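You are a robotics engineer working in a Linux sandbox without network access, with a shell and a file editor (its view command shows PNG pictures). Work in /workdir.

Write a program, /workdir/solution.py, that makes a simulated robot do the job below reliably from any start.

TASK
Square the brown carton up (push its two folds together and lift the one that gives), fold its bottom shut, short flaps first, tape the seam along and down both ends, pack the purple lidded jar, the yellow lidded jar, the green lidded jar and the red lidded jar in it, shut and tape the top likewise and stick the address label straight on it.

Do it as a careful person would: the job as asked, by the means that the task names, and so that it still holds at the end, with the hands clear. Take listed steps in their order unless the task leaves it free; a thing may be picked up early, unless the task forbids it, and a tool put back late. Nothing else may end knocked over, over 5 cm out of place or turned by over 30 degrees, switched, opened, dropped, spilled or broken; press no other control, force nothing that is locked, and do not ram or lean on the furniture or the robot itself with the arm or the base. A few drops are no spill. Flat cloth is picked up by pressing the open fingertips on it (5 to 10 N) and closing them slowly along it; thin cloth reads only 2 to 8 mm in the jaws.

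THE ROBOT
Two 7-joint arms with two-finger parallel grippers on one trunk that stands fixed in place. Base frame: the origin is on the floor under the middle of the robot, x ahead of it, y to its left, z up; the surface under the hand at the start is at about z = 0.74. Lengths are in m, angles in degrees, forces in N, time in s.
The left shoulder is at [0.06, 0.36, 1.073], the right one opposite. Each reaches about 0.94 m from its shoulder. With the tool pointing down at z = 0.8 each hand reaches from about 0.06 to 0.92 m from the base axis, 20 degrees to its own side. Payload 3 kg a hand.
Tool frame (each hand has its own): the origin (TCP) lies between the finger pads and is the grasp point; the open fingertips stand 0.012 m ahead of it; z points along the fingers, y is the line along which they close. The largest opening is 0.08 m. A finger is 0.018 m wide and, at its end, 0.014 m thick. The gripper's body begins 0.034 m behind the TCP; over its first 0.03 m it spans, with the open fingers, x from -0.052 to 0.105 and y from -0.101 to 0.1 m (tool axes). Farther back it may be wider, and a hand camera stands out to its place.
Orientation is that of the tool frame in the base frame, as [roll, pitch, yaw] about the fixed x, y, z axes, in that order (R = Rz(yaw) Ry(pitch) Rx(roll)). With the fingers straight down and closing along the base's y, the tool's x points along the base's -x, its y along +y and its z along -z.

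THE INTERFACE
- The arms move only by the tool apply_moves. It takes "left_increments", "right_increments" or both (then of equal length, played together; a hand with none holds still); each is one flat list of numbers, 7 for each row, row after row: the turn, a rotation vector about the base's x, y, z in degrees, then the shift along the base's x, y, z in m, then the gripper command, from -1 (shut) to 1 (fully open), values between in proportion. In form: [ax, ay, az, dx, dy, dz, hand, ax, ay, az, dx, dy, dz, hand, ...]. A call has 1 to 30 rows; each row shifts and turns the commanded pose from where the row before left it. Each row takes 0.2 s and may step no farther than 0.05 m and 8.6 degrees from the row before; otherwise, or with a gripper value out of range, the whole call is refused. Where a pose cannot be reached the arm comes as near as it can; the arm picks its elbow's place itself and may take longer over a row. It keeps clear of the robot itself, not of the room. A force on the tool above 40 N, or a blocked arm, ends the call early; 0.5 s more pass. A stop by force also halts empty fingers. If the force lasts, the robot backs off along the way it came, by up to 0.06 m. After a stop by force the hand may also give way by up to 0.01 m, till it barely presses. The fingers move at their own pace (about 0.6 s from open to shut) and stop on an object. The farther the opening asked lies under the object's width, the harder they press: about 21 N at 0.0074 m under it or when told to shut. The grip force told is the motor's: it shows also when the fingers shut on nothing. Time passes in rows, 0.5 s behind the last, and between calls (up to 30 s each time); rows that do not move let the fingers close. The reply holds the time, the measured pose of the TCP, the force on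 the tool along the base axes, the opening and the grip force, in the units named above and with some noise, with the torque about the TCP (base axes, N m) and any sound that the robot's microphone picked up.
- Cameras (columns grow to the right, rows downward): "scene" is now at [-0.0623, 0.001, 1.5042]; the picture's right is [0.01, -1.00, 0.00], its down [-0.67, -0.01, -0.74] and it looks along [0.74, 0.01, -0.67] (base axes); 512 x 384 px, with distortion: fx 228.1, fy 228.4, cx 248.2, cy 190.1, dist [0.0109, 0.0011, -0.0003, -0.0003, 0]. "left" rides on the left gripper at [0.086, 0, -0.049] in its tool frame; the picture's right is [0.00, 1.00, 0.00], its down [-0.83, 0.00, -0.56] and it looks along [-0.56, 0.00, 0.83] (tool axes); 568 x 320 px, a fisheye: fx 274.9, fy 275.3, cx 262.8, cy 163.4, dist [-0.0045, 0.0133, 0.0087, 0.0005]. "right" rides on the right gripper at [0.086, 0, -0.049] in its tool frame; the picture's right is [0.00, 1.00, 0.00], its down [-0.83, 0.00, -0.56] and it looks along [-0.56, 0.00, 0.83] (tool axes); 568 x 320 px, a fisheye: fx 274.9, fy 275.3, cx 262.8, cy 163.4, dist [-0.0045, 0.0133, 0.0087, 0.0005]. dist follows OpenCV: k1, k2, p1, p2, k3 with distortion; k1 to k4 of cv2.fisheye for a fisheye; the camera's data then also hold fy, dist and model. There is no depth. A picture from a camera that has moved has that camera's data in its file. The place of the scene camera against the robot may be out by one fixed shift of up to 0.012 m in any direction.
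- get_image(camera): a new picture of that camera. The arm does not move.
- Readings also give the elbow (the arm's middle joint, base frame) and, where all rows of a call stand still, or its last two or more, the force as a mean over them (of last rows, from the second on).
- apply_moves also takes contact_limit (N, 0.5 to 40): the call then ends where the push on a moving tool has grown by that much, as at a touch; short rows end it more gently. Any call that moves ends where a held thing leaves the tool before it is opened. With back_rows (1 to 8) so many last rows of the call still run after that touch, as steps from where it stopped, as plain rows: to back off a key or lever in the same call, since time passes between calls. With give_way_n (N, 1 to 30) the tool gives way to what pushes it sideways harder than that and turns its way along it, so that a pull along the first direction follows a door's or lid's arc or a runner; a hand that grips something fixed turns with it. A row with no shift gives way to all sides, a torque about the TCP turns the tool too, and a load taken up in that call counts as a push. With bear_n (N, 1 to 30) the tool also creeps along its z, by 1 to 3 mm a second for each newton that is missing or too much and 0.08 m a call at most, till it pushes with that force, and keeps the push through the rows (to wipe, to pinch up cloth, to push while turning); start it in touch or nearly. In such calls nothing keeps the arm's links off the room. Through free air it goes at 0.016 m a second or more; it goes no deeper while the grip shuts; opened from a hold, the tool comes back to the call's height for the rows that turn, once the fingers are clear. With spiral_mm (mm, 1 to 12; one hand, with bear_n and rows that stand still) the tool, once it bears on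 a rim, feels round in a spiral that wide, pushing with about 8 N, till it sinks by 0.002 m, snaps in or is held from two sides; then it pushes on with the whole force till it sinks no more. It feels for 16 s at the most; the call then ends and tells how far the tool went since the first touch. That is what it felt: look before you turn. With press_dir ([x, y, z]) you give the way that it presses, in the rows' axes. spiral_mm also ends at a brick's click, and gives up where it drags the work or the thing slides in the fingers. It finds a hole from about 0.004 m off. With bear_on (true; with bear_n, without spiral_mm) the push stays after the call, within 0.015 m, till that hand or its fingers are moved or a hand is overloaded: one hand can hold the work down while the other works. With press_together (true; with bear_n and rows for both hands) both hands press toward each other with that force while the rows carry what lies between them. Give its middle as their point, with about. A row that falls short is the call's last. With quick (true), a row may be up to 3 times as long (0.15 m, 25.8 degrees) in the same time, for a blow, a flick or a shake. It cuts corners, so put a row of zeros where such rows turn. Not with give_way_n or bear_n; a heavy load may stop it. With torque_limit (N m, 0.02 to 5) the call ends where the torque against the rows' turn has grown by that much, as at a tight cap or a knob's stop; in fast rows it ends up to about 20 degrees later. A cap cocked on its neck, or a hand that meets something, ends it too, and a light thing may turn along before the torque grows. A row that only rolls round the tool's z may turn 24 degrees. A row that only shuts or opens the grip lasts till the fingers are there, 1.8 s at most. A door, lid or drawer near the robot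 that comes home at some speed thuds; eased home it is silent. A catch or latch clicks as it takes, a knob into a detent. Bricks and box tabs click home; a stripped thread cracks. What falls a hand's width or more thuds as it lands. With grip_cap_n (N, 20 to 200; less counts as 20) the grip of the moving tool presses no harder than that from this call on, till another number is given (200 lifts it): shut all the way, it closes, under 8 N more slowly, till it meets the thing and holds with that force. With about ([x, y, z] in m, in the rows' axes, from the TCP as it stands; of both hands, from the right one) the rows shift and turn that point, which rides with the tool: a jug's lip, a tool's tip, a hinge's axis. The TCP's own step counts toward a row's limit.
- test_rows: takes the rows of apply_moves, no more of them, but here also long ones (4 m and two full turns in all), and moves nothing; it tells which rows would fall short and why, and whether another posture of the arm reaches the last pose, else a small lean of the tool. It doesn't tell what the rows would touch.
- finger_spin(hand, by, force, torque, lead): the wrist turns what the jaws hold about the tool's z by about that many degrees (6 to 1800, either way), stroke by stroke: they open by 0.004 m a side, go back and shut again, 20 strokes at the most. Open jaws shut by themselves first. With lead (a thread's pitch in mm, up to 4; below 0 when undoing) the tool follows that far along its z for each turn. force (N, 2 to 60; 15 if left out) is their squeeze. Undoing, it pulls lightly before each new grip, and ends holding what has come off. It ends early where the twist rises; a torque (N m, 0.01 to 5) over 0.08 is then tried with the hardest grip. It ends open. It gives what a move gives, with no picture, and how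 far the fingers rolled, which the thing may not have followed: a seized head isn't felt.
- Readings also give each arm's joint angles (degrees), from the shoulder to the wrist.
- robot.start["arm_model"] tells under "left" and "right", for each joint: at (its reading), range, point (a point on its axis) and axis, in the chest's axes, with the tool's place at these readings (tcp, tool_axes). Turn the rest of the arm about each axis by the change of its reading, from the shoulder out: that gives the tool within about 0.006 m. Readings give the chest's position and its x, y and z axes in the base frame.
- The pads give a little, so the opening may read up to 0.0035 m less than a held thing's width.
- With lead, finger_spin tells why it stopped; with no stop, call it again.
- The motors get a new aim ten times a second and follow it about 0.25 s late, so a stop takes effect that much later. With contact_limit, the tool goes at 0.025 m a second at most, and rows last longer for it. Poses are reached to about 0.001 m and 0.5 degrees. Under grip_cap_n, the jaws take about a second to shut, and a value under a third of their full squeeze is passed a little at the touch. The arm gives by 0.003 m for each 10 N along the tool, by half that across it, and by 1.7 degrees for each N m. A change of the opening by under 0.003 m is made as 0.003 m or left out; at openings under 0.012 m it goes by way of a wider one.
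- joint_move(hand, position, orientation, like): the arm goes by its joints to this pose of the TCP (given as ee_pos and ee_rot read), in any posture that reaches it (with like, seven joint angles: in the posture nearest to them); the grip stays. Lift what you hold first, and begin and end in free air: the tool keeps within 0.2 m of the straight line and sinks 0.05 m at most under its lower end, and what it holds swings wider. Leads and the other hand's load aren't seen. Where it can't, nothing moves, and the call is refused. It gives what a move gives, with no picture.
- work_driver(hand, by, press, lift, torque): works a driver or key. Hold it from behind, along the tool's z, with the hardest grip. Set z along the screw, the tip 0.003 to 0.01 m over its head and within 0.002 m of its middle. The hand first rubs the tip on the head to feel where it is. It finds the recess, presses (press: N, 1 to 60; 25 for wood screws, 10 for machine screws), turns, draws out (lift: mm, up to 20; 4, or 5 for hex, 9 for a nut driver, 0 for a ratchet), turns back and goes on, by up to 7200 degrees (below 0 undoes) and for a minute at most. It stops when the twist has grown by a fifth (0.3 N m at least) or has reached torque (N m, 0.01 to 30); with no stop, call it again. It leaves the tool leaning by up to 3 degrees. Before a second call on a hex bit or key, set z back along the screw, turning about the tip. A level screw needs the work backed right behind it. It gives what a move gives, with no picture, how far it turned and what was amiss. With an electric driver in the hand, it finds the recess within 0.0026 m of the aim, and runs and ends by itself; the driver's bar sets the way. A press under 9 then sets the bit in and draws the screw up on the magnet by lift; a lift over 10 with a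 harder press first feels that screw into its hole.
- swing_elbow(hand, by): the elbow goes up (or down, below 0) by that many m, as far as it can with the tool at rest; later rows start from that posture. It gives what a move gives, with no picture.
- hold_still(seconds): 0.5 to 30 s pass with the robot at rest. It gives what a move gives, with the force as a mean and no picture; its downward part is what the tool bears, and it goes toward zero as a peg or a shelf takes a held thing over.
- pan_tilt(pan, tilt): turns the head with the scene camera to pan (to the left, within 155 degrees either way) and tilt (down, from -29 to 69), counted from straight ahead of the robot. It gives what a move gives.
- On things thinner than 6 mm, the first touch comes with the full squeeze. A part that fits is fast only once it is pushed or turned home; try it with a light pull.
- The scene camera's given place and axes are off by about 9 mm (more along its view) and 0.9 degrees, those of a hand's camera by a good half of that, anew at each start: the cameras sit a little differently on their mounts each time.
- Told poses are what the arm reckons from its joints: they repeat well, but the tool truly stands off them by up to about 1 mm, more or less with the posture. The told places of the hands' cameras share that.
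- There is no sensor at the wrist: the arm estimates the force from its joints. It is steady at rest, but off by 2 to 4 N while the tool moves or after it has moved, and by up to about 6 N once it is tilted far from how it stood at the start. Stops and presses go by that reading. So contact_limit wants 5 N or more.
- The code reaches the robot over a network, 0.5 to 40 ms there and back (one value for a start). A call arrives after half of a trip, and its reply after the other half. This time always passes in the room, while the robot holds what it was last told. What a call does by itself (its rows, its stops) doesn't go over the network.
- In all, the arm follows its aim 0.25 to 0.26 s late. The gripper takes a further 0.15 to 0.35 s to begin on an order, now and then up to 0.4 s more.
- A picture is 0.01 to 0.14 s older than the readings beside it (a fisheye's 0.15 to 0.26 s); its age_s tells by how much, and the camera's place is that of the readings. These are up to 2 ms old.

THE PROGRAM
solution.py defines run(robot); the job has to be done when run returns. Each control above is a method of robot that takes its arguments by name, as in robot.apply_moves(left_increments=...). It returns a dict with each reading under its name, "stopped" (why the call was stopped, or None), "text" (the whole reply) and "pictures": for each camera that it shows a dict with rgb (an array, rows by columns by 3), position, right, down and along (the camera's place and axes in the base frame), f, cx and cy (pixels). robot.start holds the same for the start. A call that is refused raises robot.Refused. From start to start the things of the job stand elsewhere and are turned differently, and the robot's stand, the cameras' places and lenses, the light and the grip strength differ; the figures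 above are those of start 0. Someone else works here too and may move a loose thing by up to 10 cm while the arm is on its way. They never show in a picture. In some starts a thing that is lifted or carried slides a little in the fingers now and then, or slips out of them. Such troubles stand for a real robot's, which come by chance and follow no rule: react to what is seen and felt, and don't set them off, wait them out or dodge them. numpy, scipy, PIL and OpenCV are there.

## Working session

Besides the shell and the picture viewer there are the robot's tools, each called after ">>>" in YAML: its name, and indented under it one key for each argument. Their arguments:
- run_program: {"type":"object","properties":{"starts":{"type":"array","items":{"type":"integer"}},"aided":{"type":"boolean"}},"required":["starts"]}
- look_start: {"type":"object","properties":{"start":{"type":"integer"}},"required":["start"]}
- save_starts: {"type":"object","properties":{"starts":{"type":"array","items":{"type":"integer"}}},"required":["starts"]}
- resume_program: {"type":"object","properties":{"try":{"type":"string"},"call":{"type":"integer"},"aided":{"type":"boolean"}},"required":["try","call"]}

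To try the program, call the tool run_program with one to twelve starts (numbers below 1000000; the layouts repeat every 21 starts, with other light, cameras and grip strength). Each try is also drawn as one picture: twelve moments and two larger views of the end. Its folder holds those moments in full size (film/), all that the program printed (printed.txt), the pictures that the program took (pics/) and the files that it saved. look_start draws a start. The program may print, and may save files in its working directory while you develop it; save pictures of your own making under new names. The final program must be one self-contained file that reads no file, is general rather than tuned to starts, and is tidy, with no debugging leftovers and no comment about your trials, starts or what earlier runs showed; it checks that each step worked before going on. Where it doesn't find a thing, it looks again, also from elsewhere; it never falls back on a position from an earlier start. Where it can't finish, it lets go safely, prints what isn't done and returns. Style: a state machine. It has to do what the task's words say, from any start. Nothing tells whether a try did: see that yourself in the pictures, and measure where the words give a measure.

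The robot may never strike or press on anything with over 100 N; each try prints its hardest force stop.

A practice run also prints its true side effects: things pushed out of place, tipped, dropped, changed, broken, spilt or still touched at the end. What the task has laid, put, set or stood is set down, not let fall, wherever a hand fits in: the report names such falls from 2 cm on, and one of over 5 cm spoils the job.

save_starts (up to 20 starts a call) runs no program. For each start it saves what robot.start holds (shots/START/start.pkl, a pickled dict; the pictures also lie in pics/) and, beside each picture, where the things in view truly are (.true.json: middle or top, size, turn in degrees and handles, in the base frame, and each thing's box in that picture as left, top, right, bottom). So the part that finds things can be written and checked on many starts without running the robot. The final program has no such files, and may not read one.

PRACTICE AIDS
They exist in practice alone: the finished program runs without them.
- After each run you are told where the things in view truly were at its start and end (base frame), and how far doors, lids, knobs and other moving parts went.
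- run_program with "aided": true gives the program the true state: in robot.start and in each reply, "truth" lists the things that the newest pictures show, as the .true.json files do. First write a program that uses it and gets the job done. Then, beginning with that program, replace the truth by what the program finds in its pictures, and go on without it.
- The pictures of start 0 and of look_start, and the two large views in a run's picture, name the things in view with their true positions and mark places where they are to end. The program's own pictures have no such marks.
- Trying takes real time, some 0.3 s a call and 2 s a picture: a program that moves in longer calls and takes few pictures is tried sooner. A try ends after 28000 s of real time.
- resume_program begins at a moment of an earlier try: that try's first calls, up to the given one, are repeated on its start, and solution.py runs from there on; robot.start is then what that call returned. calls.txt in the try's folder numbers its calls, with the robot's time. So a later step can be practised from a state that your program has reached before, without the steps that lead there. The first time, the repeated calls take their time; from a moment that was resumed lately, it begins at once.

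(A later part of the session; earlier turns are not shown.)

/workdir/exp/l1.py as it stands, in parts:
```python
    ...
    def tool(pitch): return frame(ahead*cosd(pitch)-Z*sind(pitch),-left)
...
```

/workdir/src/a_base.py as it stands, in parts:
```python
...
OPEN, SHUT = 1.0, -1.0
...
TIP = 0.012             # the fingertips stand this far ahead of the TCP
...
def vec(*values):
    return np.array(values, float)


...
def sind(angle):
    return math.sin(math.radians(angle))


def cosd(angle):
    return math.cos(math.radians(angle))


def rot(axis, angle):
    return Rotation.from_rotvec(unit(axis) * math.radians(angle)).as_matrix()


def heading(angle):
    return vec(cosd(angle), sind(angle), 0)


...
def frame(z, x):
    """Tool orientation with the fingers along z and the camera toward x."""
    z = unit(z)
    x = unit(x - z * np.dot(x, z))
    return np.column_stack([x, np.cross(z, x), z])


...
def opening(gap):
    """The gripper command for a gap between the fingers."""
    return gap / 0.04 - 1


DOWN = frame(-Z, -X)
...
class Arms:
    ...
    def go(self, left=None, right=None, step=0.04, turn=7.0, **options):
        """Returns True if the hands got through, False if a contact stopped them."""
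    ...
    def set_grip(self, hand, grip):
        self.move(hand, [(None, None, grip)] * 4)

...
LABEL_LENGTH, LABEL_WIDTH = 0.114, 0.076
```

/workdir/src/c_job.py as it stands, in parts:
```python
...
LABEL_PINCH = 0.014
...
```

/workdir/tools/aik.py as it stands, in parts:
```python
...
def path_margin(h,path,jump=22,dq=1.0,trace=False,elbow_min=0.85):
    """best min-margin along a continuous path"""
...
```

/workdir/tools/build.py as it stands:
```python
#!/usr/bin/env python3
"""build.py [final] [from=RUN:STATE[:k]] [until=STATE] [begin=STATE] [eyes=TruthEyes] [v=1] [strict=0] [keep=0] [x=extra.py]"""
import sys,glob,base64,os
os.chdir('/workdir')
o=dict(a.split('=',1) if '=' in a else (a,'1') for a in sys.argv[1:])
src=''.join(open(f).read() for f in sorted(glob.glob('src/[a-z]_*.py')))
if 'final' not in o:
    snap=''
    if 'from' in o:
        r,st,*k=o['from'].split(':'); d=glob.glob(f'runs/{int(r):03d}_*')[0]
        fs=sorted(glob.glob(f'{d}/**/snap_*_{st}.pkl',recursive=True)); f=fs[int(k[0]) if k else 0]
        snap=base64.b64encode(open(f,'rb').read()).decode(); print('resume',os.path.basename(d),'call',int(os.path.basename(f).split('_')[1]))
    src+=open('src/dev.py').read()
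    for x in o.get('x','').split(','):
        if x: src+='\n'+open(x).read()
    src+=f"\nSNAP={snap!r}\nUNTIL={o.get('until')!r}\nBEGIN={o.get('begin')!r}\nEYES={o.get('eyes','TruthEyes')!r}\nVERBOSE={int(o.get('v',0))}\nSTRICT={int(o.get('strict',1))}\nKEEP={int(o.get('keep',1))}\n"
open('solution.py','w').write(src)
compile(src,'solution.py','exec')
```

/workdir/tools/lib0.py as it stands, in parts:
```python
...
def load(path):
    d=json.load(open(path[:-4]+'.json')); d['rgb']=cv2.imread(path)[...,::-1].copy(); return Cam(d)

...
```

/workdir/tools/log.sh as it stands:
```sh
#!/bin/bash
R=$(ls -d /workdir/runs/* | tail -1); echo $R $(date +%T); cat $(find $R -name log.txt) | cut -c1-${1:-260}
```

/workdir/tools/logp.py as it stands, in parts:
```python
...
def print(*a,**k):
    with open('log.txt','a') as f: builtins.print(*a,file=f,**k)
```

>>> resume_program:
  try: "052_start0"
  call: 397
  aided: true

```text
start 0: the program ran to its end; ended at 709 s after 7 calls; force stops 0; side effects: none; picture: runs/056_start0/film.png
truly, at the start (base frame, m): brown carton middle [0.713, 0.023, 0.742], turned -82.0 degrees; purple lidded jar middle [0.771, 0.291, 0.782], turned -103.0 degrees; brown carton inside top [0.669, 0.017, 0.813], turned -82.0 degrees; yellow lidded jar middle [0.763, 0.201, 0.782], turned -85.0 degrees; green lidded jar middle [0.857, 0.283, 0.782], turned -90.0 degrees; red lidded jar middle [0.849, 0.193, 0.782], turned -107.0 degrees; address label middle [0.826, -0.281, 0.815], turned -85.0 degrees; brown carton back bottom flap middle [0.646, -0.127, 0.751], turned to 0.0 degrees (shut 90.0, open 0.0); brown carton back wall middle [0.732, -0.115, 0.751], turned to 178.0 degrees (shut 90.0, open 0.0); label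 feeder middle [0.852, -0.278, 0.777], turned -85.0 degrees; brown carton back top flap middle [0.817, -0.104, 0.751], turned to 0.0 degrees (shut 90.0, open 0.0); brown carton front bottom flap middle [0.627, 0.012, 0.742], turned to 0.0 degrees (shut 90.0, open 0.0); red tape gun middle [0.762, -0.451, 0.769], turned 14.0 degrees; brown carton left bottom flap middle [0.628, 0.037, 0.748], turned to 0.0 degrees (shut 90.0, open 0.0)
truly, at the end (base frame, m): brown carton middle [0.643, -0.163, 0.792], turned 169.0 degrees; address label middle [0.826, -0.281, 0.815], turned -85.0 degrees; label feeder middle [0.852, -0.278, 0.777], turned -85.0 degrees; brown carton back top flap middle [0.658, -0.056, 0.843], turned to 90.3 degrees (shut 90.0, open 0.0); red tape gun middle [0.769, -0.45, 0.769], turned 14.0 degrees; brown carton right top flap middle [0.595, -0.078, 0.839], turned to 90.0 degrees (shut 90.0, open 0.0); brown carton left wall middle [0.749, -0.111, 0.792], turned to 87.3 degrees (shut 90.0, open 0.0); brown carton front top flap middle [0.65, -0.128, 0.843], turned to 90.3 degrees (shut 90.0, open 0.0); brown carton left top flap middle [0.714, -0.105, 0.839], turned to 90.0 degrees (shut 90.0, open 0.0); brown carton back wall middle [0.665, -0.021, 0.792], turned to 92.7 degrees (shut 90.0, open 0.0); brown carton front bottom flap middle [0.65, -0.128, 0.742], turned to 90.0 degrees (shut 90.0, open 0.0); brown carton right wall middle [0.559, -0.073, 0.792], turned to 87.3 degrees (shut 90.0, open 0.0); parcel board middle [0.81, 0.242, 0.745], turned -95.0 degrees; parcel leaflet middle [1.065, -0.012, 0.873], turned -94.0 degrees
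truly, parts that move: brown carton back bottom flap turns from 90 (shut) to 0 (open) degrees: 0 at the start, 0 to 0 on the way, 0 at the end; brown carton back wall turns from 90 (shut) to 0 (open) degrees: 178 at the start, 92.7 to 178 on the way, 92.7 at the end; brown carton back top flap turns from 90 (shut) to 0 (open) degrees: 0 at the start, 0 to 90.3 on the way, 90.3 at the end; brown carton front bottom flap turns from 90 (shut) to 0 (open) degrees: 0 at the start, 0 to 90 on the way, 90 at the end; brown carton left bottom flap turns from 90 (shut) to 0 (open) degrees: 0 at the start, 0 to 0 on the way, 0 at the end; brown carton front top flap turns from 90 (shut) to 0 (open) degrees: 90.3 at the start, 90.3 to 90.3 on the way, 90.3 at the end; brown carton right top flap turns from 90 (shut) to 0 (open) degrees: 90 at the start, 90 to 90 on the way, 90 at the end; brown carton left top flap turns from 90 (shut) to 0 (open) degrees: 90 at the start, 90 to 90 on the way, 90 at the end
```

```bash
cd /workdir && tools/log.sh 200
```

```text
/workdir/runs/056_start0 00:23:48
== fetch_label (after call 397)
398 t700 fetch_label:692 |R [661,-287,978] F[0.0,0.7,0.1] g80.1
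   SEEN address label [0.826, -0.281, 0.815] -85.0 0
400 t707 fetch_label:700 |R [735,-287,879] F[0.9,-0.6,-0.5] g29.6 q[-54,57,61,114,-160,33,25]
401 t709 fetch_label:701 |R [738,-286,835] F[-1.8,-1.1,0.5] g29.6 q[-61,78,67,113,-164,39,7] >> right hand out of reach, approached as far as the arm can: row 3 (row 3: joint 5 at its end (1 is at the
SETBACK fetch_label the right hand fell short of its aim
```

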